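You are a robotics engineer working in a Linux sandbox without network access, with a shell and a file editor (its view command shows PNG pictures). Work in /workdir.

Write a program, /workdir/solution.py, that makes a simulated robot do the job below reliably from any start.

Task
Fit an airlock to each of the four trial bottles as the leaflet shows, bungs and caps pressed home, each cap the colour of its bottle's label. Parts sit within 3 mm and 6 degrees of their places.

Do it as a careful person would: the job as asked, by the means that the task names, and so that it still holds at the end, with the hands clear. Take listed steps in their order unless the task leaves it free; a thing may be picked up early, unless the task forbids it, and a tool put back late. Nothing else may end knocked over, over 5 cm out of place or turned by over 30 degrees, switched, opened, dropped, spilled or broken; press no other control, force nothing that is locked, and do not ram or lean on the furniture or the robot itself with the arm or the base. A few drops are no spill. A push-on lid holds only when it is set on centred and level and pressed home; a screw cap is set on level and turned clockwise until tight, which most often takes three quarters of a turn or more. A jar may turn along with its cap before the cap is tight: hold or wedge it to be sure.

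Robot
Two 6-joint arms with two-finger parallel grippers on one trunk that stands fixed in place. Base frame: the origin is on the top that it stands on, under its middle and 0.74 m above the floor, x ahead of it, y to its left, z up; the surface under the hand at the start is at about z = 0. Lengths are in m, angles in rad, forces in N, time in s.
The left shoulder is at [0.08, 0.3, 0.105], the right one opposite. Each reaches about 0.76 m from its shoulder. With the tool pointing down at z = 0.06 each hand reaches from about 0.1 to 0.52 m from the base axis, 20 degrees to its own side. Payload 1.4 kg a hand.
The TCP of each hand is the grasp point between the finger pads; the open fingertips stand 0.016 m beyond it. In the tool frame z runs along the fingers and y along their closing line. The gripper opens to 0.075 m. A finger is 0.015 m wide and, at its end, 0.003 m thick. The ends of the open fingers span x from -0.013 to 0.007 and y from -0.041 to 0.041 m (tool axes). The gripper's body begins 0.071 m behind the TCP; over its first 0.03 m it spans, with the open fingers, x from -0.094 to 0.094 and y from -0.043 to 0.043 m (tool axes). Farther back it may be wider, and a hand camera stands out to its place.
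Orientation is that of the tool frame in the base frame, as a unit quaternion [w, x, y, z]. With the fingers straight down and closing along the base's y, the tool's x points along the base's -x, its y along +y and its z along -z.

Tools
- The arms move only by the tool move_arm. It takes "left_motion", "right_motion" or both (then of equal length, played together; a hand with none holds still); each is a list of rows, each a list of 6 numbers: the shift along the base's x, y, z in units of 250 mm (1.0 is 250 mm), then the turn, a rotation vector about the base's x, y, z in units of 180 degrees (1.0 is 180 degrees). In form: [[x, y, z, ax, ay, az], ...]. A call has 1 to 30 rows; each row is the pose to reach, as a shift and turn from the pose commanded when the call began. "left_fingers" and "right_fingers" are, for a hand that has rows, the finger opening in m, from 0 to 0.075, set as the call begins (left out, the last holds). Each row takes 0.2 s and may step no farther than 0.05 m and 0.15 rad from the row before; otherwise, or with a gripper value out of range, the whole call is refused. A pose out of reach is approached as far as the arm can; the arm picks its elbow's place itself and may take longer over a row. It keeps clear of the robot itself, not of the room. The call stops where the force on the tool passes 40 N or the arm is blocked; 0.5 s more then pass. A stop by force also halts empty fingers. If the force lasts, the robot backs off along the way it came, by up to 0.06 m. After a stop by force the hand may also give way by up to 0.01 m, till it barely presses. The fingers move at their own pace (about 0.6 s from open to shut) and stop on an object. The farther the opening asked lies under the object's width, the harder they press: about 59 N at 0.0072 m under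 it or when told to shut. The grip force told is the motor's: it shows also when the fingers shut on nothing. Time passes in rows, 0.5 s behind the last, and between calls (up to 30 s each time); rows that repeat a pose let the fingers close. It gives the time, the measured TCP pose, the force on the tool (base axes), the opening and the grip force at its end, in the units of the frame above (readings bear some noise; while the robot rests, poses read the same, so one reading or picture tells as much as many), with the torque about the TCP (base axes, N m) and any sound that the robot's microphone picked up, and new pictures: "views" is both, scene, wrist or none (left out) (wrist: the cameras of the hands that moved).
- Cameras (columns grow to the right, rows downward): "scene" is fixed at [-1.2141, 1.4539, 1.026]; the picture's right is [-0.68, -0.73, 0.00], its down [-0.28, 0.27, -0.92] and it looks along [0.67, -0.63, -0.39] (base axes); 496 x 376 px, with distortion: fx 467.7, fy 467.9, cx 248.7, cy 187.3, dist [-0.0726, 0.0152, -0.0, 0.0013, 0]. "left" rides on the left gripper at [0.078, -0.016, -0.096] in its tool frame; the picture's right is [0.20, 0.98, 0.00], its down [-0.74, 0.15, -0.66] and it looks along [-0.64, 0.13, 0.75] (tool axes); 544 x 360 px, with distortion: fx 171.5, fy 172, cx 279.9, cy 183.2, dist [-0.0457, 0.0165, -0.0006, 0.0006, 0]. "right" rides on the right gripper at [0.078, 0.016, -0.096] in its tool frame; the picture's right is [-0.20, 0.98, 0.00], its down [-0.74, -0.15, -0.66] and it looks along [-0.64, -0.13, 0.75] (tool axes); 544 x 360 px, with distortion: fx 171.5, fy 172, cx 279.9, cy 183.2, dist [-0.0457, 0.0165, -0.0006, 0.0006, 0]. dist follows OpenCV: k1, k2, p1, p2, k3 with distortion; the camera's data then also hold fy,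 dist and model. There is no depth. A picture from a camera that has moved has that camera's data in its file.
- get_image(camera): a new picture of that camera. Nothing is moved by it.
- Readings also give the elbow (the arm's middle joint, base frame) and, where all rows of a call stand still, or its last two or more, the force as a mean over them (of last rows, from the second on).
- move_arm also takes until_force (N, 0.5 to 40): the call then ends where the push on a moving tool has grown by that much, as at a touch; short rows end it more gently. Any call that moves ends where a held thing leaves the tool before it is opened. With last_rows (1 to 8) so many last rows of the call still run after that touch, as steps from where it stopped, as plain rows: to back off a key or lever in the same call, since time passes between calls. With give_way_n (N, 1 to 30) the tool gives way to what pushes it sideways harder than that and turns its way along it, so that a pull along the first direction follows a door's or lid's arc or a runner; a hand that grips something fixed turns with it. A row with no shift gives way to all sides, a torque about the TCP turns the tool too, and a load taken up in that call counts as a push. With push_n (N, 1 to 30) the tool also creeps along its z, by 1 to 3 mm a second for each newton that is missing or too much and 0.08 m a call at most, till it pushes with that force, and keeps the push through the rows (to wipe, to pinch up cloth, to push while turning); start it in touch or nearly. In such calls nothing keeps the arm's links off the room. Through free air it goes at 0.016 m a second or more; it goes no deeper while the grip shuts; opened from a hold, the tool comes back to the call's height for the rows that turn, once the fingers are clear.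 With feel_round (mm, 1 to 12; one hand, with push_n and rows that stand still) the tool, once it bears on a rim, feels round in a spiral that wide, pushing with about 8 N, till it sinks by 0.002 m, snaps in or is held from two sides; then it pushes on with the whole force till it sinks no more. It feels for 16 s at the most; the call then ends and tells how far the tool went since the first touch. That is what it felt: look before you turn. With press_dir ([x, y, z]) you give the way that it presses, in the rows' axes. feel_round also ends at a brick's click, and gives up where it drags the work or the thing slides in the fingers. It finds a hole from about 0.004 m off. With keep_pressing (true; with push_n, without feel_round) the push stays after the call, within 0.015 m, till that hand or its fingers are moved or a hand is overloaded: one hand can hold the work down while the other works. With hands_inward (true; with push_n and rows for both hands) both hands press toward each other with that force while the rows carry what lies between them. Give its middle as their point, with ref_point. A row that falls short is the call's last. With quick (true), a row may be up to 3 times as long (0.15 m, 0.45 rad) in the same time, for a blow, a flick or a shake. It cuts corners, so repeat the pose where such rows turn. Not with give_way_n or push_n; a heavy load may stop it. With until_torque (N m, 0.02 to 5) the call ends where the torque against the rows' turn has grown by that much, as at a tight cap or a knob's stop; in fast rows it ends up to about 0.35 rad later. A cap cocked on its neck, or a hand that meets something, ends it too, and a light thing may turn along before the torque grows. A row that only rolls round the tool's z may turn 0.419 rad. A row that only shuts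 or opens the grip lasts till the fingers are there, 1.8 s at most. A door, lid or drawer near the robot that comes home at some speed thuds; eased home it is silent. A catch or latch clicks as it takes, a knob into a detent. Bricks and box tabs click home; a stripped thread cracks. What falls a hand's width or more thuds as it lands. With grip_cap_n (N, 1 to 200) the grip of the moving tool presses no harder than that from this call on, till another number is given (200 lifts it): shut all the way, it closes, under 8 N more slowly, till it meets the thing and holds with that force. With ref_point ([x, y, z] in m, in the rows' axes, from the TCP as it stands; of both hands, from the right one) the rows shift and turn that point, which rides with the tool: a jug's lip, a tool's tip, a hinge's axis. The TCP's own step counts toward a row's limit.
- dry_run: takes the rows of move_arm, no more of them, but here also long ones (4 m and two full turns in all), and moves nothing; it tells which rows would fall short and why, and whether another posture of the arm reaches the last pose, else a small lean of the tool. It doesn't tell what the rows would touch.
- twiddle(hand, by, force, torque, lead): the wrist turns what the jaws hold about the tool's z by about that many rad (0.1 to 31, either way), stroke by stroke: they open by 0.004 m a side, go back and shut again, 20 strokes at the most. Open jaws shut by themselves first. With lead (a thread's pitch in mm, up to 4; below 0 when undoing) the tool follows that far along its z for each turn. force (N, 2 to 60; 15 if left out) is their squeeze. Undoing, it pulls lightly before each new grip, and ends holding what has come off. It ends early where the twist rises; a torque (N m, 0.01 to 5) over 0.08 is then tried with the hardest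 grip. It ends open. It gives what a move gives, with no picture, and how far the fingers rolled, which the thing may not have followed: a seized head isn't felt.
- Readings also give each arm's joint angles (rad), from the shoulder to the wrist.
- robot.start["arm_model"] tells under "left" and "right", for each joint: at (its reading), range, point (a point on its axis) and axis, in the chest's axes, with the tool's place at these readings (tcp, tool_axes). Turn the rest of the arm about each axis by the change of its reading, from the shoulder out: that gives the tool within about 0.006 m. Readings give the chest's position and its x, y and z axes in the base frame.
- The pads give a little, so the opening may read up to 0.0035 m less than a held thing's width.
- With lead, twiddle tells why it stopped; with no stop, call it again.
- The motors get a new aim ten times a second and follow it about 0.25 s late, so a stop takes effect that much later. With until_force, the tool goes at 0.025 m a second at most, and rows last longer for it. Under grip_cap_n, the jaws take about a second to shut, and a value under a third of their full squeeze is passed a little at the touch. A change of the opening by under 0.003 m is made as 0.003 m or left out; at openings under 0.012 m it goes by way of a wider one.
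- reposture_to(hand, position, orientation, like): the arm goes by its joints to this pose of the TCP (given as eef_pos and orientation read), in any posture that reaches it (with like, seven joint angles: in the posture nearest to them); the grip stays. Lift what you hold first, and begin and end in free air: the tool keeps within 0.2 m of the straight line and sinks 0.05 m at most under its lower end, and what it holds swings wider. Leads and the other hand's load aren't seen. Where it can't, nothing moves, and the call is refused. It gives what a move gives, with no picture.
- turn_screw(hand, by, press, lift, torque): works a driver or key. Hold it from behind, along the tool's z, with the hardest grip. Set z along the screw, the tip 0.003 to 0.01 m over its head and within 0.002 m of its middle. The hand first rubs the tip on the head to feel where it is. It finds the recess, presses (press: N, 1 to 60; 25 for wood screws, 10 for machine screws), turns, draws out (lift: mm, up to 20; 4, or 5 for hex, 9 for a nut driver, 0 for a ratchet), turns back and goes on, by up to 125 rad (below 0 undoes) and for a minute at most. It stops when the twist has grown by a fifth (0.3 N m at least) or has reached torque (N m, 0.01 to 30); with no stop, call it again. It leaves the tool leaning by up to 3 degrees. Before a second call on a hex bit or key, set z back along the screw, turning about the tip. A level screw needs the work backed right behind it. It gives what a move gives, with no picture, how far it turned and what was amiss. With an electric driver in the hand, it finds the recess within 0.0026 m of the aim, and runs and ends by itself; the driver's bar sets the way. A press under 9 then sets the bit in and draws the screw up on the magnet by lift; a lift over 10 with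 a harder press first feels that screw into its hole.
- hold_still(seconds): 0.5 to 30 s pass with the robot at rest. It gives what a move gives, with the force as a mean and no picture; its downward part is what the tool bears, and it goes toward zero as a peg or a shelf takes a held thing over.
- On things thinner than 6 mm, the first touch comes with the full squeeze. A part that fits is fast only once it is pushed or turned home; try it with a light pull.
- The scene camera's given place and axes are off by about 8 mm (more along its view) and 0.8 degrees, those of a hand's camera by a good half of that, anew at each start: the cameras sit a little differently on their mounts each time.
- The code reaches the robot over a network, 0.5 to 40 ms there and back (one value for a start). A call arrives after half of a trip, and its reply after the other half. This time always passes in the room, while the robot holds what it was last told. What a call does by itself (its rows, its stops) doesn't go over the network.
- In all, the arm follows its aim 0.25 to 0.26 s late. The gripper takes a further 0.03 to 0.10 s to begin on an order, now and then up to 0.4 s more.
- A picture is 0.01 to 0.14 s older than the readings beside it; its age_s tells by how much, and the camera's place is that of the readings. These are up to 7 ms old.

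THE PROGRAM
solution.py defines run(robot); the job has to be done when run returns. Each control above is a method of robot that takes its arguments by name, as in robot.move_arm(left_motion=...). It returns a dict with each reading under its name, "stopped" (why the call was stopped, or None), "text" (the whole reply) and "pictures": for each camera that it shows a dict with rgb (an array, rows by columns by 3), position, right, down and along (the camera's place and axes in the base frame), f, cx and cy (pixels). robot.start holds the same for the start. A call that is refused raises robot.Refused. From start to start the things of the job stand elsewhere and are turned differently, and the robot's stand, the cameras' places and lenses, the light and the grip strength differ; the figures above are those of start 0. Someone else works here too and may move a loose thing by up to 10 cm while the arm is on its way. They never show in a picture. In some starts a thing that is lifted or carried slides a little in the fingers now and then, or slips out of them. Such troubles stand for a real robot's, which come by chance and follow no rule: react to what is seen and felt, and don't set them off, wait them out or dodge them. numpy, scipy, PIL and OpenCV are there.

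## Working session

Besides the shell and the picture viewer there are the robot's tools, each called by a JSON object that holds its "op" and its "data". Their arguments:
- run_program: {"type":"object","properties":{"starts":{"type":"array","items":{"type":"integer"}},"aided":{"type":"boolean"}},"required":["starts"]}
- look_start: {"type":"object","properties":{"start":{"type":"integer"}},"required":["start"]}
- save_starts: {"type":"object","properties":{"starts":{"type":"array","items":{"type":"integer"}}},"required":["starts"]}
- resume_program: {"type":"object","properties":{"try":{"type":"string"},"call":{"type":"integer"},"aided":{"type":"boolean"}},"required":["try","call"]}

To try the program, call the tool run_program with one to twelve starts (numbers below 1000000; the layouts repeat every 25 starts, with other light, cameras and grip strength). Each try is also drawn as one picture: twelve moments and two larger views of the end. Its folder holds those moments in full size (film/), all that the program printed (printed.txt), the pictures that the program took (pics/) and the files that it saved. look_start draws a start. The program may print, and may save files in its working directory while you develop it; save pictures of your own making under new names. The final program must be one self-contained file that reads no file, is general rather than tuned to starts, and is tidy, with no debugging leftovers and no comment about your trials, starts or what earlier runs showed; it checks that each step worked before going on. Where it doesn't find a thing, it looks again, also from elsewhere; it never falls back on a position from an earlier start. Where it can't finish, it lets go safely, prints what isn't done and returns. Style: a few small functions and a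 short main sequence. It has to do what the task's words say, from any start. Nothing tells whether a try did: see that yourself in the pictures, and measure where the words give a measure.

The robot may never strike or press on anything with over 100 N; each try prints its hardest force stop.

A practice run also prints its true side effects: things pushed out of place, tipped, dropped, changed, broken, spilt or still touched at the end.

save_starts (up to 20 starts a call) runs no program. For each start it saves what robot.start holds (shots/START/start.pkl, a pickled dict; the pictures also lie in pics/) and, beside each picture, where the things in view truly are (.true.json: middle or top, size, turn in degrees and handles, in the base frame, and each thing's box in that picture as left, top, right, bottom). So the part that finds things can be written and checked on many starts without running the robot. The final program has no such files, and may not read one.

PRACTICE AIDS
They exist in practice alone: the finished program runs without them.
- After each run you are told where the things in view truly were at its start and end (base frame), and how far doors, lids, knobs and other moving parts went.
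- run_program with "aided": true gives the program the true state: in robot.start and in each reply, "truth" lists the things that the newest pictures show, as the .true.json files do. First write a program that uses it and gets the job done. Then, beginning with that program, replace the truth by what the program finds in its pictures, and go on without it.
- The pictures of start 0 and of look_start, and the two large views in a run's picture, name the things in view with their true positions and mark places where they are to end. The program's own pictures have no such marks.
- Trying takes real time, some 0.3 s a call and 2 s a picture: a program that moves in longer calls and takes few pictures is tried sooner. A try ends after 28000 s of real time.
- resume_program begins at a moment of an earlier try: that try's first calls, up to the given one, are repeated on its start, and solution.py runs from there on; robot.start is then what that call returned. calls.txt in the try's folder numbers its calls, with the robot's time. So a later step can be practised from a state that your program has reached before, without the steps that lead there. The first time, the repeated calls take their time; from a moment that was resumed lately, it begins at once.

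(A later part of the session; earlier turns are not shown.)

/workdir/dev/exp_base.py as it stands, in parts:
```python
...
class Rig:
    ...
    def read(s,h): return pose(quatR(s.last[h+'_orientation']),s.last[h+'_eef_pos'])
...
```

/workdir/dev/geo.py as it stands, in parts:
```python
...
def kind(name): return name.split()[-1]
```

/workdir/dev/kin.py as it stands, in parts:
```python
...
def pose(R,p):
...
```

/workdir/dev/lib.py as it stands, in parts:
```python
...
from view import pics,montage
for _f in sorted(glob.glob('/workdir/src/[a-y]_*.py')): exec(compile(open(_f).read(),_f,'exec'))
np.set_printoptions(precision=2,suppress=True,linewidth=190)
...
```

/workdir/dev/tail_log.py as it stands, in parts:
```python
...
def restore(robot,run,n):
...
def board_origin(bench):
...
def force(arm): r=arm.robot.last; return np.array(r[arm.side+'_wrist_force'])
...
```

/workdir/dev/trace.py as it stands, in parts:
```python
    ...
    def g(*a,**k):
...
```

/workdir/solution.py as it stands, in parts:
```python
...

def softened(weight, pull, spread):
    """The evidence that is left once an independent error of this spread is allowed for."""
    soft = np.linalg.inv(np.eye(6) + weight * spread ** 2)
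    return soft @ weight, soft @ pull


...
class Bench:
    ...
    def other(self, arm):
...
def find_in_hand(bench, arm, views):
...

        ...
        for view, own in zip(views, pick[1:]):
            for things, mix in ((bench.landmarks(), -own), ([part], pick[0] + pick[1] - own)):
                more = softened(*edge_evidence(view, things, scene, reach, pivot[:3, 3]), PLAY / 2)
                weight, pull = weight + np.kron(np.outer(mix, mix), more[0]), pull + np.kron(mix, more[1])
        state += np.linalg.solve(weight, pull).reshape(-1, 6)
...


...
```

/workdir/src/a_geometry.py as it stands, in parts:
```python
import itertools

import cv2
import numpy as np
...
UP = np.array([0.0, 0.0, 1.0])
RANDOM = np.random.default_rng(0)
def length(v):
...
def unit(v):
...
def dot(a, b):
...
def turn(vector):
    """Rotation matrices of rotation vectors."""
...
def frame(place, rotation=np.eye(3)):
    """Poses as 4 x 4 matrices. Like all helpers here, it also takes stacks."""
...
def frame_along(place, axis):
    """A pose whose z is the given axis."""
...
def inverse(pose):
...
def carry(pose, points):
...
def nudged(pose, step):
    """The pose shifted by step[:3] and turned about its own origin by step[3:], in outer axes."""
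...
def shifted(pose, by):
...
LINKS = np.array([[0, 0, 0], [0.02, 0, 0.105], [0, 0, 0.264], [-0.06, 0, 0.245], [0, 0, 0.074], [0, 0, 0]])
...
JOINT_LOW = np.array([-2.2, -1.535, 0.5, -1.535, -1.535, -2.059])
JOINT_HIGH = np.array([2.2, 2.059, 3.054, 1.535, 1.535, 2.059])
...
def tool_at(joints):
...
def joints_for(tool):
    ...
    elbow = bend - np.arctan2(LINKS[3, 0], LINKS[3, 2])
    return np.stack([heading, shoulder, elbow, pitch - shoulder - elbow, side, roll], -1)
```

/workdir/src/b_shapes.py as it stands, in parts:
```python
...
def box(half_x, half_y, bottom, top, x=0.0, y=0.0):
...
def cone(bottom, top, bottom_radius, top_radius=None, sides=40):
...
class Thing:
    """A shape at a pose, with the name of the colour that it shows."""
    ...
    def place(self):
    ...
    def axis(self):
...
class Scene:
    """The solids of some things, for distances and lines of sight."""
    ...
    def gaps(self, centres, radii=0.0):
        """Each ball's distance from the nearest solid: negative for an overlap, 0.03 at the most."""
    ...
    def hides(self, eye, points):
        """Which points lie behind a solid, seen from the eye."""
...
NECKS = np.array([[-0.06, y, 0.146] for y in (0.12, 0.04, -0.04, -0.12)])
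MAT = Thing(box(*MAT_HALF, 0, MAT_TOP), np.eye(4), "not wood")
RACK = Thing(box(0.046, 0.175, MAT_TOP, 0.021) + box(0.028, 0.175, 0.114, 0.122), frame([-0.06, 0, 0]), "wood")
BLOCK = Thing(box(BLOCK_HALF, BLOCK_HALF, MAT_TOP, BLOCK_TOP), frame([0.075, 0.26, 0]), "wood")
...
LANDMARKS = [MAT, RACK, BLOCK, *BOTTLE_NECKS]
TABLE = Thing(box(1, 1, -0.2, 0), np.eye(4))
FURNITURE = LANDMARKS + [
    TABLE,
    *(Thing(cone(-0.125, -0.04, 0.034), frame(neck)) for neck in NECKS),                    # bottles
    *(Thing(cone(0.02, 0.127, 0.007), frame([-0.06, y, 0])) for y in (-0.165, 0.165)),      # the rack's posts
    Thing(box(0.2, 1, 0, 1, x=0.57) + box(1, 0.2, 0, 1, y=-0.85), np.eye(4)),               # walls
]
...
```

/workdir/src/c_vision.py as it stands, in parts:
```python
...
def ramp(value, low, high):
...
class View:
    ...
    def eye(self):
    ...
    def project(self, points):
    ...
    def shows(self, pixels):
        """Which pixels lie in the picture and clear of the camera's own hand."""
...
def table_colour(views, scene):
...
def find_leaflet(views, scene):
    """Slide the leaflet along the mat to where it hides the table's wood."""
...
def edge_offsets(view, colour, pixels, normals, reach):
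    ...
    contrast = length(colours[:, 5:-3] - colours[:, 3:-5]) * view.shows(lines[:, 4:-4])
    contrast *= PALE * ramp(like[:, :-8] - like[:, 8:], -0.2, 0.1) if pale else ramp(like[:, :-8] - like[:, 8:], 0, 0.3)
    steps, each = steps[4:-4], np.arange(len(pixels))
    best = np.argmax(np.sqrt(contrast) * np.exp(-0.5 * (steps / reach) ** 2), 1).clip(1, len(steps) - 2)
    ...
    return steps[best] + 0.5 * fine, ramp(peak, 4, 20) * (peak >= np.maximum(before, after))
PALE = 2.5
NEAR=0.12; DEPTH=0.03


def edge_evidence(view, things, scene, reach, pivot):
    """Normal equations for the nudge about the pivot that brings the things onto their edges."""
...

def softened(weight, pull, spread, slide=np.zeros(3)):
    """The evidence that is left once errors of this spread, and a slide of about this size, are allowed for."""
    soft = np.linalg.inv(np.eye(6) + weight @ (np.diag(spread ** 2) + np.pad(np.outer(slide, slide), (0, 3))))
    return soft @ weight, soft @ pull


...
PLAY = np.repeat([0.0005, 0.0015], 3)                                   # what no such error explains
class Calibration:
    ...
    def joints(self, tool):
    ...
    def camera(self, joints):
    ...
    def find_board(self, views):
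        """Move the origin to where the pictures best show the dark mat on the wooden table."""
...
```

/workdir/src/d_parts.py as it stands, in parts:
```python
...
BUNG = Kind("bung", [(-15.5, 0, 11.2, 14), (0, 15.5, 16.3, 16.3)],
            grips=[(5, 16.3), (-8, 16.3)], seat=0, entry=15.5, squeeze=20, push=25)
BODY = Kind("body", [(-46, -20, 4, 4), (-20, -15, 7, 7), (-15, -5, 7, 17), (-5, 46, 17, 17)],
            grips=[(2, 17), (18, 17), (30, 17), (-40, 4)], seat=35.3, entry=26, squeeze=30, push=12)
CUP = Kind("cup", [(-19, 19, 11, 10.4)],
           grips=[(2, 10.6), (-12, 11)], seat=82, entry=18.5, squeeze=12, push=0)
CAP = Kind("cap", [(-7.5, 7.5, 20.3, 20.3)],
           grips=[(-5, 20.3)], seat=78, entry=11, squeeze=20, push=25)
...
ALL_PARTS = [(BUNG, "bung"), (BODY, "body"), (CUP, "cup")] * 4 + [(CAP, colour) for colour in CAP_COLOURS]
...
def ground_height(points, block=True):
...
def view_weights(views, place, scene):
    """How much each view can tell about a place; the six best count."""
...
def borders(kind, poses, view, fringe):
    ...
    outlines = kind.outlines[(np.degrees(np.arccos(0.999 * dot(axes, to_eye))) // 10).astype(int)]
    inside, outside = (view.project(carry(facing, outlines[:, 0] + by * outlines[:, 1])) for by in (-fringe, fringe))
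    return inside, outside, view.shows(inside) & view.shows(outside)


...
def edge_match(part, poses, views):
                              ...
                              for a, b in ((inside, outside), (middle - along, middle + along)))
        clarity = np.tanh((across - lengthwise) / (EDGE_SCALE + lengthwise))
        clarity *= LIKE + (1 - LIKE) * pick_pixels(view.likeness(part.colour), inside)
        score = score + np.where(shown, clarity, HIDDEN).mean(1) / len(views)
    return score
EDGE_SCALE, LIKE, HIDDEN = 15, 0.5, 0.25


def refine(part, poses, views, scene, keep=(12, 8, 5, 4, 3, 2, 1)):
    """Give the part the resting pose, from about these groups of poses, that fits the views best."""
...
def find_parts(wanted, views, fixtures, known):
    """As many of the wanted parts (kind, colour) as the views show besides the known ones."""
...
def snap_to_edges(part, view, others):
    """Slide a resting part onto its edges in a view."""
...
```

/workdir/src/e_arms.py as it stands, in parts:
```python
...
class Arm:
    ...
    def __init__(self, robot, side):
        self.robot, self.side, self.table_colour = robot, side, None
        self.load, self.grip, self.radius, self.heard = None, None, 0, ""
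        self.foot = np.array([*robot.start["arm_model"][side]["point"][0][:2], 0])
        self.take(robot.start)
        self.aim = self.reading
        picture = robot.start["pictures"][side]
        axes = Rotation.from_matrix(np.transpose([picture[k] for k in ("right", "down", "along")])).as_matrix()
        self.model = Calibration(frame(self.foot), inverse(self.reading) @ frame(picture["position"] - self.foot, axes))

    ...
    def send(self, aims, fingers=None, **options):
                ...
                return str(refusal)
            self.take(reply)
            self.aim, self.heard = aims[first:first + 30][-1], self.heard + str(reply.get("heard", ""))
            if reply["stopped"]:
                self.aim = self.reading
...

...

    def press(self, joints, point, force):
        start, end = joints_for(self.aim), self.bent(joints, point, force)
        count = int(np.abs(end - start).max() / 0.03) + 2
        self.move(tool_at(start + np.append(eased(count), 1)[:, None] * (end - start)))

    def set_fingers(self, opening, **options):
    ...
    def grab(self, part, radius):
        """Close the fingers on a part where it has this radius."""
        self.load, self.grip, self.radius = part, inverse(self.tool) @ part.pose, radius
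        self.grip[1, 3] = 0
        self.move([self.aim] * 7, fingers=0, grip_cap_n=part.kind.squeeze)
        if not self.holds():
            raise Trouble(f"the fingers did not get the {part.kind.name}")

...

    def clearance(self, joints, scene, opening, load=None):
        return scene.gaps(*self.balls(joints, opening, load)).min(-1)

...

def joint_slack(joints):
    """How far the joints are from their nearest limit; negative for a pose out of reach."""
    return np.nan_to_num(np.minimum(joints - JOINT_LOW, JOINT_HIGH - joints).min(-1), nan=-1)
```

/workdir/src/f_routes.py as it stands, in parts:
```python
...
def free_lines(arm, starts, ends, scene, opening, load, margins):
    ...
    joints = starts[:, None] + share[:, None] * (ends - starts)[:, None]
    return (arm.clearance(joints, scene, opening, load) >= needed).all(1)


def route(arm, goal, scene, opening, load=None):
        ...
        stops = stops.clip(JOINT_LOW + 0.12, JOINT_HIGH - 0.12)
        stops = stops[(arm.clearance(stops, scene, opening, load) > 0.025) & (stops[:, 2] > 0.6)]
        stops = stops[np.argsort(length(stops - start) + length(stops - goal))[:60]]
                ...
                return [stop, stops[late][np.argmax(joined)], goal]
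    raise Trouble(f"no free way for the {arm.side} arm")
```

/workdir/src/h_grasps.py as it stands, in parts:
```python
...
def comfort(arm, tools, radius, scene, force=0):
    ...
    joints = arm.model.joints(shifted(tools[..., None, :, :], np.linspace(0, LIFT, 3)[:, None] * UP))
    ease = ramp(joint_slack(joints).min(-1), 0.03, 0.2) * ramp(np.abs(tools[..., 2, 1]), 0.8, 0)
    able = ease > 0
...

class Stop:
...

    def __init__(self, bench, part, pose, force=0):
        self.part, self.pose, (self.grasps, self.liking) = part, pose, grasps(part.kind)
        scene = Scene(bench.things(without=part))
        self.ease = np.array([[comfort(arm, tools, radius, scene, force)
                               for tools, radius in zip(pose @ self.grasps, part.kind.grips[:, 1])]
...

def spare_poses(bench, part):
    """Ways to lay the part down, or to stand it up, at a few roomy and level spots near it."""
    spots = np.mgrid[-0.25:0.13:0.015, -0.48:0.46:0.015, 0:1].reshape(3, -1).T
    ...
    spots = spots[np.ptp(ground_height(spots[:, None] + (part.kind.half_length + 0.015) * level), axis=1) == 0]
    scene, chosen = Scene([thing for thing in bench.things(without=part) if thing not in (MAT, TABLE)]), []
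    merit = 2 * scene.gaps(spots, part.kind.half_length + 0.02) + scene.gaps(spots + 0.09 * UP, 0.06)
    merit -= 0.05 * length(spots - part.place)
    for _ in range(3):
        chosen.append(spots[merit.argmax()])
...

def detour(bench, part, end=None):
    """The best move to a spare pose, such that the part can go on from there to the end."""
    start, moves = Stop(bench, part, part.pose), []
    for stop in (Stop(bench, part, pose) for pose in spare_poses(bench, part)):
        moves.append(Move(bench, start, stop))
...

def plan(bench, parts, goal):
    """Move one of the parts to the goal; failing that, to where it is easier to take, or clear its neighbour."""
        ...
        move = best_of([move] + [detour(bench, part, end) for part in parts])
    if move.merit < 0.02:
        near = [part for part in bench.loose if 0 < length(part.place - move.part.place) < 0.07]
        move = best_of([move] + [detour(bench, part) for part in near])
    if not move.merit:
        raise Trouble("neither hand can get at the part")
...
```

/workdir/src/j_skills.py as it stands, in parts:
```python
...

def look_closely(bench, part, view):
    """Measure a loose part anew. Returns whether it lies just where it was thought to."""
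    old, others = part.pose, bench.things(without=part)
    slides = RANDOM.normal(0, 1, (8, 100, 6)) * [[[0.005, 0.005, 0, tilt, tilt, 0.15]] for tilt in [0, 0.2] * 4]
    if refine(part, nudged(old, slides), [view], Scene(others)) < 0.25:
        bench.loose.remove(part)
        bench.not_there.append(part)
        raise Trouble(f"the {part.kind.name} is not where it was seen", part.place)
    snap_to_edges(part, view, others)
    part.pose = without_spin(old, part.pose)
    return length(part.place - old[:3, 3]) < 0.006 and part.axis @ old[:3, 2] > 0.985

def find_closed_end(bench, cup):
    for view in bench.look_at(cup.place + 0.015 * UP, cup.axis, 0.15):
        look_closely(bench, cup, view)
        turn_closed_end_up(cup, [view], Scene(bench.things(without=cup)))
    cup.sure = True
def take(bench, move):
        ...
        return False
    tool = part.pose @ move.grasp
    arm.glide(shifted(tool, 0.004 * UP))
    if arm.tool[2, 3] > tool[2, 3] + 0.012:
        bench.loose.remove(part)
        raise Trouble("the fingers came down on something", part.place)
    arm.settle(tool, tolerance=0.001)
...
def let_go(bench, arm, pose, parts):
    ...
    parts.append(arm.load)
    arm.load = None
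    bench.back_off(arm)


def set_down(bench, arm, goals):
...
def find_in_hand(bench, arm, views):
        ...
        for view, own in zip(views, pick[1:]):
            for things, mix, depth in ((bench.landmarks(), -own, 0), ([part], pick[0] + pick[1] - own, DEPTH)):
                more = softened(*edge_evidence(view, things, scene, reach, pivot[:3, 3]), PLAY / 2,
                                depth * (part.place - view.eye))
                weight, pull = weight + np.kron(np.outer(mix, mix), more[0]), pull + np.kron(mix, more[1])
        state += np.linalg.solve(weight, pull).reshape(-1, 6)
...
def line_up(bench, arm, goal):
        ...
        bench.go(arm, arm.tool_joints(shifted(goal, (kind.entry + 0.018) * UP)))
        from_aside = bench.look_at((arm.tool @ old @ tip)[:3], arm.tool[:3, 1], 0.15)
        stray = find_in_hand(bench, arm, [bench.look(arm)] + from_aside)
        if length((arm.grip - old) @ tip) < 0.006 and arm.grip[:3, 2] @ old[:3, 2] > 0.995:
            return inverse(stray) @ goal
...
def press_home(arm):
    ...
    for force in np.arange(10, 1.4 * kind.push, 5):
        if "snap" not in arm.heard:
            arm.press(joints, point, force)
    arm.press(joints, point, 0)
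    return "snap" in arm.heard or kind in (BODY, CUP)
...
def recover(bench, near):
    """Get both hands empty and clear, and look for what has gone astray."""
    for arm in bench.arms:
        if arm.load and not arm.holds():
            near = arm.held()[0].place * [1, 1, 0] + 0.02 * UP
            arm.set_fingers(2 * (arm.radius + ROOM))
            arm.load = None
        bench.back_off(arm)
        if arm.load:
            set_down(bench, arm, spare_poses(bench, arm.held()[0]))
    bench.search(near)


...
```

```bash
cd /workdir && cat > tmp/cups.py <<'P'
import sys; sys.path.insert(0,'dev')
from lib import *
exec(open('dev/tail_log.py').read())
for run in sys.argv[1:]:
    log=pickle.load(open(f'runs/{run}/log.pkl','rb')); cp=min(int(f.split('cp')[-1][:-4]) for f in glob.glob(f'runs/{run}/cp*')); B,_=restore(None,run,cp); o=board_origin(B); last={}
    for i,(n,kw,r) in enumerate(log[:520]):
        for t in r.get('truth',[]):
            p=np.array(t['centre'])-o
            if t['name'].endswith('cup') and p[2]>.19 and p[2]<.231:
                k=np.argmin(length(NECKS[:,:2]-p[:2])); v=(tuple(((p-NECKS[k]*[1,1,0])*1000).round().astype(int).tolist()),t['tilt'])
                if length(p[:2]-NECKS[k,:2])<.01 and last.get(k)!=v: last[k]=v; print(run[-3:],i,'neck',k,v,end=' | ')
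    print()
P
python3 tmp/cups.py 020_start100 020_start117 | cut -c1-1500; python3 - <<'P'
import pickle
log=pickle.load(open('/workdir/runs/020_start100/log.pkl','rb'))
print([t for t in log[-3][2]['truth'] if 'cup' in t['name'] or 'rack' in t['name']][:2]); print(sorted({t['name'] for n,k,r in log for t in r.get('truth',[])}))
P
```

```text
100 325 neck 3 ((0, 0, 228), 1) | 100 327 neck 3 ((-1, 1, 197), 0) | 100 346 neck 2 ((1, 0, 228), 3) | 100 348 neck 2 ((1, 0, 197), 0) | 100 373 neck 1 ((1, -1, 229), 1) | 100 375 neck 1 ((0, -1, 197), 0) | 100 400 neck 0 ((0, 1, 226), 4) | 100 402 neck 0 ((-1, -1, 197), 0) | 100 423 neck 3 ((0, 1, 197), 1) | 100 425 neck 3 ((-1, 1, 197), 0) | 100 427 neck 3 ((0, 1, 197), 0) | 100 457 neck 2 ((1, -1, 197), 0) | 100 458 neck 2 ((1, 0, 197), 0) | 100 459 neck 2 ((1, -1, 197), 1) | 100 460 neck 2 ((1, 0, 197), 0) | 100 480 neck 1 ((0, 0, 197), 1) | 100 481 neck 1 ((0, -1, 197), 0) | 100 506 neck 0 ((-1, 0, 197), 2) | 100 507 neck 0 ((0, 3, 197), 2) | 100 508 neck 0 ((0, 4, 197), 1) | 100 509 neck 0 ((0, 3, 197), 0) | 
117 384 neck 3 ((-1, 0, 227), 1) | 117 386 neck 3 ((-1, 0, 197), 0) | 117 387 neck 3 ((-1, -1, 197), 0) | 117 408 neck 2 ((0, 1, 226), 2) | 117 410 neck 2 ((1, 0, 199), 2) | 117 411 neck 2 ((-3, 0, 197), 0) | 117 437 neck 1 ((2, 1, 230), 1) | 117 439 neck 1 ((1, 0, 197), 0) | 117 459 neck 3 ((-1, -1, 197), 1) | 117 460 neck 3 ((-1, -1, 197), 0) | 117 462 neck 2 ((-2, 0, 197), 0) | 
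[{'name': 'inner cup', 'centre': [0.296, -0.04, 0.197], 'size': [0.022, 0.022, 0.038], 'yaw': 77.0, 'tilt': 0, 'foot_top_z': [0.178, 0.216]}, {'name': 'inner cup', 'centre': [0.295, 0.039, 0.197], 'size': [0.022, 0.022, 0.038], 'yaw': 11.0, 'tilt': 0, 'foot_top_z': [0.178, 0.216]}]
['airlock body', 'airlock leaflet', 'black work board', 'blue airlock cap', 'bored bung', 'green airlock cap', 'inner cup', 'red airlock cap', 'yeast trial stand', 'yellow airlock cap']
```

```bash
cd /workdir && cat > tmp/neck.py <<'P'
import sys; sys.path.insert(0,'dev')
from lib import *
exec(open('dev/tail_log.py').read())
run,k,a,b=sys.argv[1],*map(int,sys.argv[2:5]); base=int(os.environ.get('BASE',0)); cr=os.environ.get('CPRUN',run)
log=pickle.load(open(f'runs/{run}/log.pkl','rb')); cp=min(int(f.split('cp')[-1][:-4]) for f in glob.glob(f'runs/{cr}/cp*')); B,_=restore(None,cr,cp); o=board_origin(B)
for i in range(a,b+1):
    n,kw,r=log[i-base]; s=''
    if n!='move_arm': continue
    h='left' if 'left_motion' in kw else 'right'
    for t in sorted(r['truth'],key=lambda t:t['centre'][2]):
        p=(np.array(t['centre'])-o-NECKS[k]*[1,1,0])*1000
        if length(p[:2])<20 and p[2]>140: s+=f" {t['name'].split()[-1]} {p.round().astype(int).tolist()} t{t['tilt']}"
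    print(i,h[0],(np.array(kw[h+'_motion'][-1][:3])*250).round(),'F',np.round(r[h+'_wrist_force']),'w%.0f'%(r[h+'_gripper_width']*1000),s,r.get('heard') or '')
P
python3 tmp/neck.py 020_start100 0 503 512; python3 tmp/neck.py 020_start117 2 406 412; python3 tmp/neck.py 020_start100 3 422 429
```

```text
503 r [-0.  0. -1.] F [1. 0. 1.] w40  bung [0, 0, 146] t0 body [0, 0, 181] t0 cup [-1, -1, 197] t0 cap [-1, 1, 238] t2 
504 r [ 0. -0.  0.] F [0. 1. 1.] w40  bung [0, 0, 146] t0 body [0, 0, 181] t0 cup [-1, -1, 197] t0 cap [-1, 0, 238] t2 
505 r [0. 1. 1.] F [1. 0. 0.] w40  bung [0, 0, 146] t0 body [0, 0, 181] t0 cup [-1, -1, 197] t0 cap [-1, 1, 241] t3 
506 r [ -0.   0. -21.] F [1. 1. 3.] w40  bung [0, 0, 146] t0 body [0, 1, 181] t2 cup [-1, 0, 197] t2 cap [0, 2, 226] t3 
507 r [-0.  0. -2.] F [1. 0. 4.] w40  bung [0, 0, 146] t0 body [0, 2, 181] t3 cup [0, 3, 197] t2 cap [1, 3, 226] t4 
508 r [-18. -34. -71.] F [-0. -1. 12.] w40  bung [0, 0, 146] t0 body [0, 1, 181] t1 cup [0, 4, 197] t1 cap [0, 2, 225] t1 
509 r [-12. -21. -29.] F [ 0. -1. 17.] w40  bung [0, 0, 146] t0 body [0, 0, 181] t0 cup [0, 3, 197] t0 cap [0, 1, 224] t0 snap
510 r [ 30.  55. 100.] F [-0. -0.  2.] w40  bung [0, 0, 146] t0 body [0, 1, 181] t0 cup [0, 3, 197] t0 cap [0, 1, 224] t0 
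511 r [0. 0. 0.] F [-0.  1.  0.] w49  bung [0, 0, 146] t0 body [0, 0, 181] t0 cup [0, 3, 197] t0 cap [0, 0, 224] t0 
512 r [ 0. -0. 35.] F [-1. -2. -1.] w49  bung [0, 0, 146] t0 body [0, 0, 181] t0 cup [0, 3, 197] t0 cap [0, 0, 224] t0 
406 r [ 0. -1. -1.] F [-2. -2. -2.] w21  bung [0, 0, 146] t0 body [0, 0, 181] t0 cup [0, 1, 248] t2 
407 r [ -0.  -0. -17.] F [1. 1. 1.] w21  bung [0, 0, 146] t0 body [0, 0, 181] t0 cup [-1, 0, 232] t2 
408 r [-0. -0. -5.] F [0. 0. 1.] w21  bung [0, 0, 146] t0 body [0, 0, 181] t0 cup [0, 1, 226] t2 
409 r [-0. -0. -0.] F [ 1. -0.  1.] w21  bung [0, 0, 146] t0 body [0, 0, 181] t0 cup [0, 1, 226] t2 
410 r [0. 0. 0.] F [-1. -1. -0.] w24  bung [0, 0, 146] t0 body [1, 1, 183] t2 cup [1, 0, 199] t2 
411 r [ -4. -21.  27.] F [-0.  1. -0.] w31  bung [0, 0, 146] t0 body [0, 0, 181] t0 cup [-3, 0, 197] t0 
412 r [0. 0. 0.] F [1. 1. 0.] w34  bung [0, 0, 146] t0 body [0, 0, 181] t0 cup [-3, 0, 197] t0 
422 r [-0. -1.  0.] F [1. 0. 0.] w40  bung [0, 0, 146] t0 body [0, 0, 181] t0 cup [-1, 1, 197] t0 cap [-1, 0, 238] t2 
423 r [ -0.   0. -18.] F [1. 1. 3.] w40  bung [0, 0, 146] t0 body [0, 0, 181] t1 cup [0, 1, 197] t1 cap [0, 1, 225] t0 
424 r [-0.  0. -2.] F [-0.  1.  4.] w40  bung [0, 0, 146] t0 body [0, 0, 181] t1 cup [0, 1, 197] t1 cap [1, 1, 225] t0 
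425 r [-22. -15. -32.] F [ 0. -0. 13.] w40  bung [0, 0, 146] t0 body [0, 0, 181] t0 cup [-1, 1, 197] t0 cap [0, 0, 225] t0 
426 r [-12.  -8. -13.] F [-1.  0. 16.] w40  bung [0, 0, 146] t0 body [0, 0, 181] t0 cup [-1, 1, 197] t0 cap [0, 0, 224] t0 snap
427 r [34. 23. 45.] F [-0.  1.  3.] w40  bung [0, 0, 146] t0 body [0, 0, 181] t0 cup [0, 1, 197] t0 cap [0, 0, 224] t0 
428 r [0. 0. 0.] F [ 0. -2.  1.] w50  bung [0, 0, 146] t0 body [0, 0, 181] t0 cup [0, 1, 197] t0 cap [0, 0, 224] t0 
429 r [ 0. -0. 40.] F [ 0. -1. -1.] w50  bung [0, 0, 146] t0 body [0, 0, 181] t0 cup [0, 1, 197] t0 cap [0, 0, 224] t0 
```

```bash
cd /workdir && python3 - <<'P'
s=open('src/c_vision.py').read()
s=s.replace('''def softened(weight, pull, spread, slide=np.zeros(3)):
    """The evidence that is left once errors of this spread, and a slide of about this size, are allowed for."""
    soft = np.linalg.inv(np.eye(6) + weight @ (np.diag(spread ** 2) + np.pad(np.outer(slide, slide), (0, 3))))
''','''def softened(weight, pull, spread):
    """The evidence that is left once an independent error of this spread is allowed for."""
    soft = np.linalg.inv(np.eye(6) + weight * spread ** 2)
''').replace("PALE = 2.5\nNEAR=0.12; DEPTH=0.03\n","").replace("NEAR /","0.15 /")
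s=s.replace('''    contrast *= PALE * ramp(like[:, :-8] - like[:, 8:], -0.2, 0.1) if pale else ramp(like[:, :-8] - like[:, 8:], 0, 0.3)
''','''    fall = like[:, :-8] - like[:, 8:]
    contrast *= 2.5 * ramp(fall, -0.2, 0.1) if pale else ramp(fall, 0, 0.3)
''')
open('src/c_vision.py','w').write(s)
s=open('src/j_skills.py').read()
s=s.replace('''            for things, mix, depth in ((bench.landmarks(), -own, 0), ([part], pick[0] + pick[1] - own, DEPTH)):
                more = softened(*edge_evidence(view, things, scene, reach, pivot[:3, 3]), PLAY / 2,
                                depth * (part.place - view.eye))
''','''            for things, mix in ((bench.landmarks(), -own), ([part], pick[0] + pick[1] - own)):
                more = softened(*edge_evidence(view, things, scene, reach, pivot[:3, 3]), PLAY / 2)
''')
open('src/j_skills.py','w').write(s)
s=open('src/d_parts.py').read()
s=s.replace("(EDGE_SCALE + lengthwise)","(15 + lengthwise)").replace("clarity *= LIKE + (1 - LIKE) *","clarity *= 0.5 + 0.5 *").replace("HIDDEN).mean","0.25).mean").replace("EDGE_SCALE, LIKE, HIDDEN = 15, 0.5, 0.25\n","")
open('src/d_parts.py','w').write(s)
P
cat > tmp/w117.py <<'P'
import sys; sys.path.insert(0,'dev')
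from lib import *
exec(open('dev/tail_log.py').read())
b,l=restore(None,'020_start117',134); p=b.loose[1]; G,lik=grasps(p.kind); pit=np.degrees(np.repeat(PITCHES[None],3,0).ravel()).round()
for a in b.arms:
    tools=p.pose@G; j=a.model.joints(shifted(tools[...,None,:,:],np.linspace(0,LIFT,3)[:,None]*UP)); sl=joint_slack(j).min(-1); ok=(sl>0.0)&(np.abs(tools[...,2,1])<.8)
    print(a.side,'reachable',ok.sum())
    for name,th in (('table',[TABLE,MAT]),('base',b.fixtures[-5:-1]),('loose',[q for q in b.loose if q is not p]),('all',b.things(without=p))):
        c,r=a.balls(j[ok],2*(.0163+ROOM)); g=Scene(th).gaps(c,r).min((1,2)); print('  ',name,(g>0).sum(),g.max()*1000)
    for i in np.argsort(-g)[:5]:
        idx=np.argwhere(ok)[i]; gg=Scene(th).gaps(c[i],r); print('    grip',idx[0],'pitch',pit[idx[1]],'gap %.1f'%(g[i]*1000),'ball',np.unravel_index(gg.argmin(),gg.shape),'slack %.2f'%sl[ok][i],j[ok][i,0])
P
python3 tmp/w117.py
```

```text
left reachable 1280
   table 358 14.450365183757617
   base 233 29.999999999999993
   loose 1012 29.999999999999993
   all 0 -0.07391855464565153
    grip 0 pitch -100.0 gap -0.1 ball (np.int64(0), np.int64(18)) slack 0.19 [ 0.1  0.1  2.4  1.2 -0.1  0.1]
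    grip 0 pitch -100.0 gap -1.0 ball (np.int64(0), np.int64(42)) slack 0.19 [-0.   0.1  2.4  1.2 -0.2 -0.1]
    grip 0 pitch -100.0 gap -1.8 ball (np.int64(0), np.int64(18)) slack 0.20 [ 0.1  0.1  2.4  1.2 -0.1  0.1]
    grip 0 pitch -90.0 gap -2.7 ball (np.int64(0), np.int64(42)) slack 0.22 [ 0.3 -0.1  2.4  1.1  0.   0.3]
    grip 0 pitch -60.0 gap -3.0 ball (np.int64(0), np.int64(42)) slack 0.14 [1.1 0.  2.5 1.2 0.6 0.9]
right reachable 317
   table 5 0.9374665313703648
   base 55 29.999999999999993
   loose 273 29.999999999999993
   all 0 -5.695539871574
    grip 0 pitch 110.0 gap -5.7 ball (np.int64(0), np.int64(42)) slack 0.47 [ 1.3  0.9  1.1  0.4 -0.8 -1.6]
    grip 1 pitch 100.0 gap -6.8 ball (np.int64(2), np.int64(42)) slack 0.50 [ 1.3  0.9  1.1  0.4 -0.6 -1.6]
    grip 1 pitch 100.0 gap -7.4 ball (np.int64(0), np.int64(9)) slack 0.51 [ 1.3  0.9  1.1  0.4 -0.6 -1.6]
    grip 0 pitch 110.0 gap -7.7 ball (np.int64(0), np.int64(42)) slack 0.48 [ 1.3  1.   1.1  0.4 -0.8 -1.6]
    grip 1 pitch 110.0 gap -9.7 ball (np.int64(0), np.int64(42)) slack 0.45 [ 1.2  1.   1.1  0.5 -0.8 -1.6]
```

```bash
cd /workdir && cat > tmp/t3.py <<'P'
import sys; sys.path.insert(0,'dev')
from lib import *
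exec(open('dev/tail_log.py').read())
def view_at(b,log,c):
    cam=log[c][1]['camera']; a=b.arms[cam=='right']; r=[r for n,k,r in log[:c] if n=='move_arm'][-1]
    for x in b.arms: x.take(r)
    class R: get_image=lambda camera:log[c][2]
    a.robot=R; return b.look(a)
if __name__=='__main__':
  log=pickle.load(open('runs/020_start118/log.pkl','rb'))
  for cp,c,xy in((216,220,(112,292)),(281,285,(-53,-351))):
    b,l=restore(None,'020_start118',cp); v=view_at(b,log,c); p=min(b.loose,key=lambda p:length(p.place[:2]*1000-xy)); old=p.pose; print(p.colour,p.place*1000,p.axis)
    for d in ([0,0,0],[-.06,0,0],[-.04,-.05,0],[0,.06,0]):
        p.pose=shifted(old,d); slides = RANDOM.normal(0, 1, (8, 100, 6)) * [[[0.005, 0.005, 0, tilt, tilt, 0.15]] for tilt in [0, 0.2] * 4]
        print(d,'%.2f'%refine(p,nudged(p.pose,slides),[v],Scene(b.things(without=p))),p.place*1000,p.axis,view_weights([v],p.place,Scene(b.things(without=p))))
P
python3 tmp/t3.py; grep -h "close " runs/020_start1*/trace.txt | awk '{print $5}' | sort | head -12 | tr '\n' ' '
```

```text
body [112.7 292.6  55. ] [0. 0. 1.]
[0, 0, 0] 0.23 [110.9 306.1  53.9] [-0.2 -0.3  1. ] [1.]
[-0.06, 0, 0] 0.04 [ 50.8 293.3  52.8] [-0.2 -1.  -0. ] [1.]
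[-0.04, -0.05, 0] 0.18 [ 85.2 216.6  55. ] [0. 0. 1.] [0.]
[0, 0.06, 0] 0.22 [122.7 332.6  25.8] [ 0.9 -0.3  0. ] [0.8]
body [ -53.2 -351.3   26. ] [0.6 0.8 0. ]
[0, 0, 0] 0.16 [ -47.6 -357.3   26. ] [ 0.1  1.  -0. ] [0.9]
[-0.06, 0, 0] 0.00 [-113.4 -346.3   26. ] [0.6 0.8 0. ] [0.]
[-0.04, -0.05, 0] 0.11 [ -71.4 -410.6   16.8] [ 1.   0.1 -0. ] [0.7]
[0, 0.06, 0] 0.15 [ -48.9 -316.5   25.8] [ 0.4  0.9 -0. ] [0.]
0.40 0.41 0.41 0.44 0.46 0.46 0.47 0.47 0.48 0.51 0.51 0.53 
```

```bash
cd /workdir && cp -r src src_v1 && python3 - <<'P'
def sub(f,*pairs):
    s=open('src/'+f).read()
    for a,b in zip(pairs[::2],pairs[1::2]):
        assert s.count(a)>=1,(f,a)
        s=s.replace(a,b)
    open('src/'+f,'w').write(s)
sub('a_geometry.py','''    return np.stack([heading, shoulder, elbow, pitch - shoulder - elbow, side, roll], -1)
''','''    return np.stack([heading, shoulder, elbow, pitch - shoulder - elbow, side, roll], -1)


def joint_slack(joints):
    """How far the joints are from a limit, or the wrist from passing over the foot; negative out of reach."""
    leans = np.cumsum(joints[..., 1:4], -1)
    outward = LINKS[1, 0] + np.sin(leans) @ LINKS[2:5, 2] + np.cos(leans) @ LINKS[2:5, 0]
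    slack = np.minimum(joints - JOINT_LOW, JOINT_HIGH - joints).min(-1)
    return np.nan_to_num(np.minimum(slack, 4 * (outward - 0.05)), nan=-1)
''')
sub('e_arms.py','''

def joint_slack(joints):
    """How far the joints are from their nearest limit; negative for a pose out of reach."""
    return np.nan_to_num(np.minimum(joints - JOINT_LOW, JOINT_HIGH - joints).min(-1), nan=-1)
''','',
'''        self.robot, self.side, self.table_colour = robot, side, None
''','''        self.robot, self.side, self.other, self.table_colour = robot, side, None, None
        self.shunned = [np.full(6, 9.0)]        # joint angles that the arm failed to get to
''',
'''            self.take(reply)
''','''            self.take(reply)
            self.other.take(reply)
''',
'''            self.aim = self.reading
            raise Trouble(f"the {self.side} arm was held up ({stopped or 'it fell short'})")
''','''            self.aim = self.reading
            self.shunned += [joints] * (not self.load or self.holds())
            raise Trouble(f"the {self.side} arm was held up ({stopped or 'it fell short'})")
''',
'''        self.move(tool_at(start + np.append(eased(count), 1)[:, None] * (end - start)))
''','''        return not self.send(tool_at(start + np.append(eased(count), 1)[:, None] * (end - start)))
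''',
'''    def press(self, joints, point, force):
''','''    def press(self, joints, point, force):
        """Returns whether the arm could build up the force."""
''',
'''        self.load, self.grip, self.radius = part, inverse(self.tool) @ part.pose, radius
        self.grip[1, 3] = 0
        self.move([self.aim] * 7, fingers=0, grip_cap_n=part.kind.squeeze)
''','''        self.send([self.aim] * 7, fingers=0, grip_cap_n=part.kind.squeeze)
        self.load, self.grip, self.radius = part, inverse(self.tool) @ part.pose, radius
        self.grip[1, 3] = 0
''',
'''    def clearance(self''','''    def readiness(self, joints):
        """From 0 to 1: how far joint angles are from the arm's limits and from those that it failed to get to."""
        apart = length(np.nan_to_num(joints)[..., None, :] - self.shunned).min(-1)
        return ramp(joint_slack(joints), 0.03, 0.2) * ramp(apart, 0.1, 0.5)

    def clearance(self''')
sub('f_routes.py','''    return (arm.clearance(joints, scene, opening, load) >= needed).all(1)
''','''    slack = joint_slack(joints)
    within = slack >= np.minimum(slack[:, :1], slack[:, -1:]).clip(None, 0.1) - 0.05
    return (within & (arm.clearance(joints, scene, opening, load) >= needed)).all(1)
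''','''(stops[:, 2] > 0.6)]''','''(joint_slack(stops) > 0.11)]''',
'''    raise Trouble(f"no free way for the {arm.side} arm")''','''    raise Trouble(f"there is no free way for the {arm.side} arm")''')
sub('d_parts.py','''grips=[(5, 16.3), (-8, 16.3)]''','''grips=[(6, 16.3), (-8, 16.3)]''',
'''grips=[(2, 10.6), (-12, 11)], seat=82, entry=18.5''','''grips=[(4, 10.6), (-12, 11)], seat=85, entry=15.5''',
'''    inside, outside = (view.project(carry(facing, outlines[:, 0] + by * outlines[:, 1])) for by in (-fringe, fringe))
    return inside, outside, view.shows(inside) & view.shows(outside)
''','''    points, outward = carry(facing, outlines[:, 0]), outlines[:, 1] @ facing[:, :3, :3].swapaxes(1, 2)
    inside, outside = view.project(points - fringe * outward), view.project(points + fringe * outward)
    return inside, outside, view.shows(inside) & view.shows(outside) & (points[..., 2] > ground_height(points) - 0.003)
''')
sub('h_grasps.py','''ramp(joint_slack(joints).min(-1), 0.03, 0.2) *''','''arm.readiness(joints).min(-1) *''',
'''    def __init__(self, bench, part, pose, force=0):''','''    def __init__(self, bench, part, pose, force=0, without=None):''',
'''        scene = Scene(bench.things(without=part))
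        self.ease''','''        scene = Scene(bench.things(part, without))
        self.ease''',
'''def spare_poses(bench, part):
    """Ways to lay the part down, or to stand it up, at a few roomy and level spots near it."""''',
'''def spare_poses(bench, part, away_from=None):
    """Ways to lay the part down, or to stand it up, at a few roomy and level spots near it."""''',
'bench.things(without=part) if','bench.things(part) if',
'''    merit -= 0.05 * length(spots - part.place)
''','''    merit -= 0.05 * length(spots - part.place) + (length(spots - away_from.place) < 0.18 if away_from else 0)
''',
'''def detour(bench, part, end=None):''','''def detour(bench, part, end=None, away_from=None):''',
'''in spare_poses(bench, part)):''','''in spare_poses(bench, part, away_from)):''',
'''def plan(bench''','''def clearing(bench, part):
    """Moves that take a neighbour away from the part, rated by how much easier that makes it to get at."""
    for neighbour in [other for other in bench.loose if 0 < length(other.place - part.place) < 0.15]:
        move = detour(bench, neighbour, away_from=part)
        move.merit *= 0.1 + Stop(bench, part, part.pose, without=neighbour).ease.max()
        yield move


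def plan(bench''',
'''    if move.merit < 0.02:
        near = [part for part in bench.loose if 0 < length(part.place - move.part.place) < 0.07]
        move = best_of([move] + [detour(bench, part) for part in near])
''','''    if move.merit < 0.02:
        move = best_of([move, *clearing(bench, move.part)])
''')
P
cat > src/i_bench.py <<'P'
# ---------------------------------------------------------------------------- the bench

SEARCH_PLACES = [np.array([x, y, 0.02]) for x in (-0.19, 0.08) for y in (-0.42, -0.26, -0.09, 0.09, 0.26, 0.42)]
ROUND_ABOUT = 0.012 * np.vstack([np.zeros(3), np.eye(3), -np.eye(3)])


class Bench:
    """What is known of the arms, the furniture and the parts."""

    def __init__(self, robot):
        self.arms = left, right = Arm(robot, "left"), Arm(robot, "right")
        left.other, right.other = right, left
        self.fixtures, self.loose, self.fitted, self.not_there = list(FURNITURE), [], [], []

    def survey(self):
        """Calibrate both arms and find the parts. Returns the colours of the labels."""
        views = [view for arm in self.arms for view in self.take_bearings(arm)]
        self.fixtures.append(find_leaflet(views, Scene(FURNITURE)))
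        for _ in range(2):
            self.find_missing(views)
        return read_labels(views, Scene(FURNITURE))[0]

    def take_bearings(self, arm):
        views, scene = look_round(arm), Scene(FURNITURE)
        arm.model.find_board(views)
        arm.model.fit(views, [MAT, RACK, BLOCK], scene, [28, 22, 16, 12], keep=False)
        arm.model.fit(views, LANDMARKS, scene, [9, 6, 4, 3, 2, 2])
        arm.table_colour = table_colour(views, scene)
        for view in views:
            view.table_colour = arm.table_colour
        foot = arm.model.foot[:3, 3] * [1, 1, 0]
        self.fixtures.append(Thing(cone(0, 0.15, 0.055) + box(0.045, 0.105, 0, 0.025), frame(foot)))
        self.fixtures.append(Thing(cone(0, 0.9, 0.04), frame(foot - arm.foot)))
        return views

    def things(self, *but):
        """All that stands on the table."""
        return self.fixtures + [part for part in self.loose + self.fitted if part not in but]

    def around(self, arm, *but):
        """All that an arm has to keep clear of."""
        return self.things(*but) + [arm.other.as_thing()]

    def landmarks(self):
        return LANDMARKS + [part for part in self.fitted if part.kind is BUNG]

    def missing(self):
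        wanted = list(ALL_PARTS)
        for part in self.loose + self.fitted + [arm.load for arm in self.arms if arm.load]:
            wanted.remove((part.kind, part.colour))
        return wanted

    def find_missing(self, views):
        found = find_parts(self.missing(), views, self.fixtures, self.loose + self.fitted + self.not_there)
        for part in found:
            if part.kind is CUP:
                part.sure = turn_closed_end_up(part, views, Scene(self.things())) > 0.6
            if part.kind is CAP:
                part.pose = frame_along(part.place, part.axis * np.sign(part.axis[2]))
        self.loose += found

    def search(self, near):
        """Look over the table, from a place outward, until no part is missing."""
        views = []
        for place in [near] + sorted(SEARCH_PLACES, key=lambda place: length(place - near)):
            if not self.missing():
                return
            views += self.look_at(place, UP, 0.22)
            if len(views) > 1:
                self.find_missing(views)
        self.not_there = []

    def go(self, arm, joints):
        """Bring the arm to these joint angles, after the other arm has made way if it must."""
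        line = np.linspace(arm.joints, joints, 12)[1:]
        if arm.clearance(line, Scene([arm.other.as_thing()]), arm.opening, arm.load_balls()).min() < 0.015:
            self.park(arm.other)
        self.travel(arm, joints)

    def park(self, arm):
        self.travel(arm, posture(arm, REST))

    def travel(self, arm, joints):
        if np.abs(joints - arm.joints).max() > 0.02:
            for stop in route(arm, joints, Scene(self.around(arm)), arm.opening, arm.load_balls()):
                arm.swing(stop)

    def back_off(self, arm):
        """Draw the hand out straight: upward with a load, else on the line that gets it clear soonest."""
        tool, share = arm.tool, np.linspace(0, 1, 5)[:, None]
        ways = np.vstack([UP] if arm.load else [share * UP - (1 - share) * tool[:3, 2], tool[:3, 0], tool[:3, 0] + UP])
        lines = shifted(tool, unit(ways)[:, None] * np.arange(0, 0.08, 0.005)[:, None])
        joints = arm.model.joints(lines)
        room = arm.clearance(np.nan_to_num(joints), Scene(self.around(arm)), arm.opening, arm.load_balls())
        room = np.where(joint_slack(joints) > 0, room.clip(None, 0.014), -0.02)
        best = np.argmax(room.sum(1) + 10 * room[:, 1:9].min(1))
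        if room[best].argmax():
            arm.glide(lines[best, room[best].argmax()])

    def look(self, arm):
        view = arm.look()
        held = [part for each in self.arms for part in each.held()]
        arm.model.fit([view], self.landmarks(), Scene(self.around(arm) + held), [4, 3, 2, 2])
        return view

    def viewpoint(self, arm, place, axis, distance, subject):
        """A merit and joint angles for a clear view of a place, slanting down and about along the axis."""
        ways, rolls = unit(RANDOM.normal(0, 1, (8000, 3)) + UP), RANDOM.uniform(-np.pi, np.pi, (8000, 1))
        cameras = frame_along(place + ways * distance * RANDOM.uniform(0.9, 1.7, (8000, 1)), -ways)
        cameras[:, :3, :3] @= turn(rolls * UP) @ turn([-0.45, 0, 0])
        joints = np.vstack([arm.joints, arm.model.joints(cameras @ inverse(arm.model.mount))])
        joints = joints[arm.readiness(joints) > 0.5]
        cameras = arm.model.camera(joints)
        sight, travel = cameras[:, :3, 3] - place, length(joints - arm.joints)
        merit = (ramp(dot(unit(sight), cameras[:, :3, :3] @ [0, 0.435, -0.9]), 0.85, 0.93)
                 * ramp(np.abs(unit(sight) @ axis), 0.1, 0.75) * ramp(np.abs(unit(sight)[:, 2] - 0.6), 0.6, 0.15)
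                 * ramp(np.abs(length(sight) - distance), 0.35, 0.02) * ramp(travel, 12, 0))
        best, screens = np.argsort(-merit)[:600], Scene(self.around(arm, subject))
        scene = Scene(self.around(arm) + [Thing(arm.other.as_thing().shape, frame(-LIFT * UP))])
        merit = merit[best] * ramp(arm.clearance(joints[best], scene, arm.opening), 0.02, 0.03)
        merit *= np.mean([~screens.hides(point, cameras[best, :3, 3]) for point in place + ROUND_ABOUT], 0) ** 2
        return merit.max(), joints[best[merit.argmax()]]

    def look_at(self, place, axis, distance, subject=None):
        """A picture of a place by the nearer empty hand that can get a good one, if any can."""
        for arm in sorted(self.arms * 2, key=lambda arm: length(arm.model.foot[:3, 3] - place)):
            merit, joints = (0, None) if arm.load else self.viewpoint(arm, place, axis, distance, subject)
            if merit > 0.04:
                with suppress(Trouble):
                    self.travel(arm, joints)
                    return [self.look(arm)]
        return []
P
python3 - <<'P'
def sub(f,*pairs):
    s=open('/workdir/src/'+f).read()
    for a,b in zip(pairs[::2],pairs[1::2]):
        assert s.count(a)>=1,(f,a)
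        s=s.replace(a,b)
    open('/workdir/src/'+f,'w').write(s)
sub('a_geometry.py','import itertools\n','import itertools\nfrom contextlib import suppress\n')
sub('j_skills.py','''def look_closely(bench, part, view):
    """Measure a loose part anew. Returns whether it lies just where it was thought to."""
    old, others = part.pose, bench.things(without=part)
    slides = RANDOM.normal(0, 1, (8, 100, 6)) * [[[0.005, 0.005, 0, tilt, tilt, 0.15]] for tilt in [0, 0.2] * 4]
    if refine(part, nudged(old, slides), [view], Scene(others)) < 0.25:
        bench.loose.remove(part)
        bench.not_there.append(part)
        raise Trouble(f"the {part.kind.name} is not where it was seen", part.place)
    snap_to_edges(part, view, others)
''','''def look_closely(bench, part, view):
    """Measure a loose part anew. Returns whether it lies just where it was thought to."""
    old, others = part.pose, bench.things(part)
    slides = RANDOM.normal(0, 1, (8, 100, 6)) * [[[0.005, 0.005, 0, tilt, tilt, 0.15]] for tilt in [0, 0.2] * 4]
    if refine(part, nudged(old, slides), [view], Scene(others)) > 0.36:
        snap_to_edges(part, view, others)
    elif refine(part, nudged(old, slides), [view] + bench.look_at(old[:3, 3], UP, 0.16, part), Scene(others)) < 0.27:
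        bench.loose.remove(part)
        bench.not_there.append(Thing(part.shape, old))
        raise Trouble(f"the {part.kind.name} is not where it was seen", part.place)
''',
'''bench.look_at(cup.place + 0.015 * UP, cup.axis, 0.15)''','''bench.look_at(cup.place, cup.axis, 0.15, cup)''',
'bench.things(without=cup)','bench.things(cup)',
'''    tool = part.pose @ move.grasp
    arm.glide(shifted(tool, 0.004 * UP))
''','''    tool = part.pose @ move.grasp
    if length(arm.tool[:2, 3] - tool[:2, 3]) > 0.015:
        bench.go(arm, arm.model.joints(shifted(tool, LIFT * UP)))
    arm.glide(shifted(tool, 0.004 * UP))
''',
'''    arm.load = None
    bench.back_off(arm)
''','''    arm.load = None
    arm.glide(shifted(arm.tool, 0.015 * UP))
    bench.back_off(arm)
''',
'''        from_aside = bench.look_at((arm.tool @ old @ tip)[:3], arm.tool[:3, 1], 0.15)
        stray = find_in_hand(bench, arm, [bench.look(arm)] + from_aside)
''','''        place = (arm.tool @ old @ tip)[:3]
        views = bench.look_at(place, arm.tool[:3, 1], 0.15)
        if views and kind is BODY:
            views += bench.look_at(place, unit(np.cross(UP, views[0].eye - place)), 0.15)
        stray = find_in_hand(bench, arm, [bench.look(arm)] + views)
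''',
'''        if "snap" not in arm.heard:
            arm.press(joints, point, force)
''','''        if "snap" in arm.heard or not arm.press(joints, point, force):
            break
''',
'''        if arm.load:
            set_down(bench, arm, spare_poses(bench, arm.held()[0]))
    bench.search(near)
''','''    for arm in bench.arms:
        if arm.load:
            bench.park(arm.other)
            set_down(bench, arm, spare_poses(bench, arm.held()[0]))
    bench.search(near)
''')
P
grep -n "without=\|bench.other\|\.other(" src/* dev/trace.py dev/lib.py tmp/plan.py tmp/ih.py | cut -c1-140
```

```text
src/h_grasps.py:37:    def __init__(self, bench, part, pose, force=0, without=None):
src/h_grasps.py:88:        move.merit *= 0.1 + Stop(bench, part, part.pose, without=neighbour).ease.max()
dev/trace.py:27:    G.setdefault('hands',[]).append(dict(n=G['robot'].n,kind=a.load.kind.name,colour=a.load.colour,tool=a.tool,old=G['grip']
```

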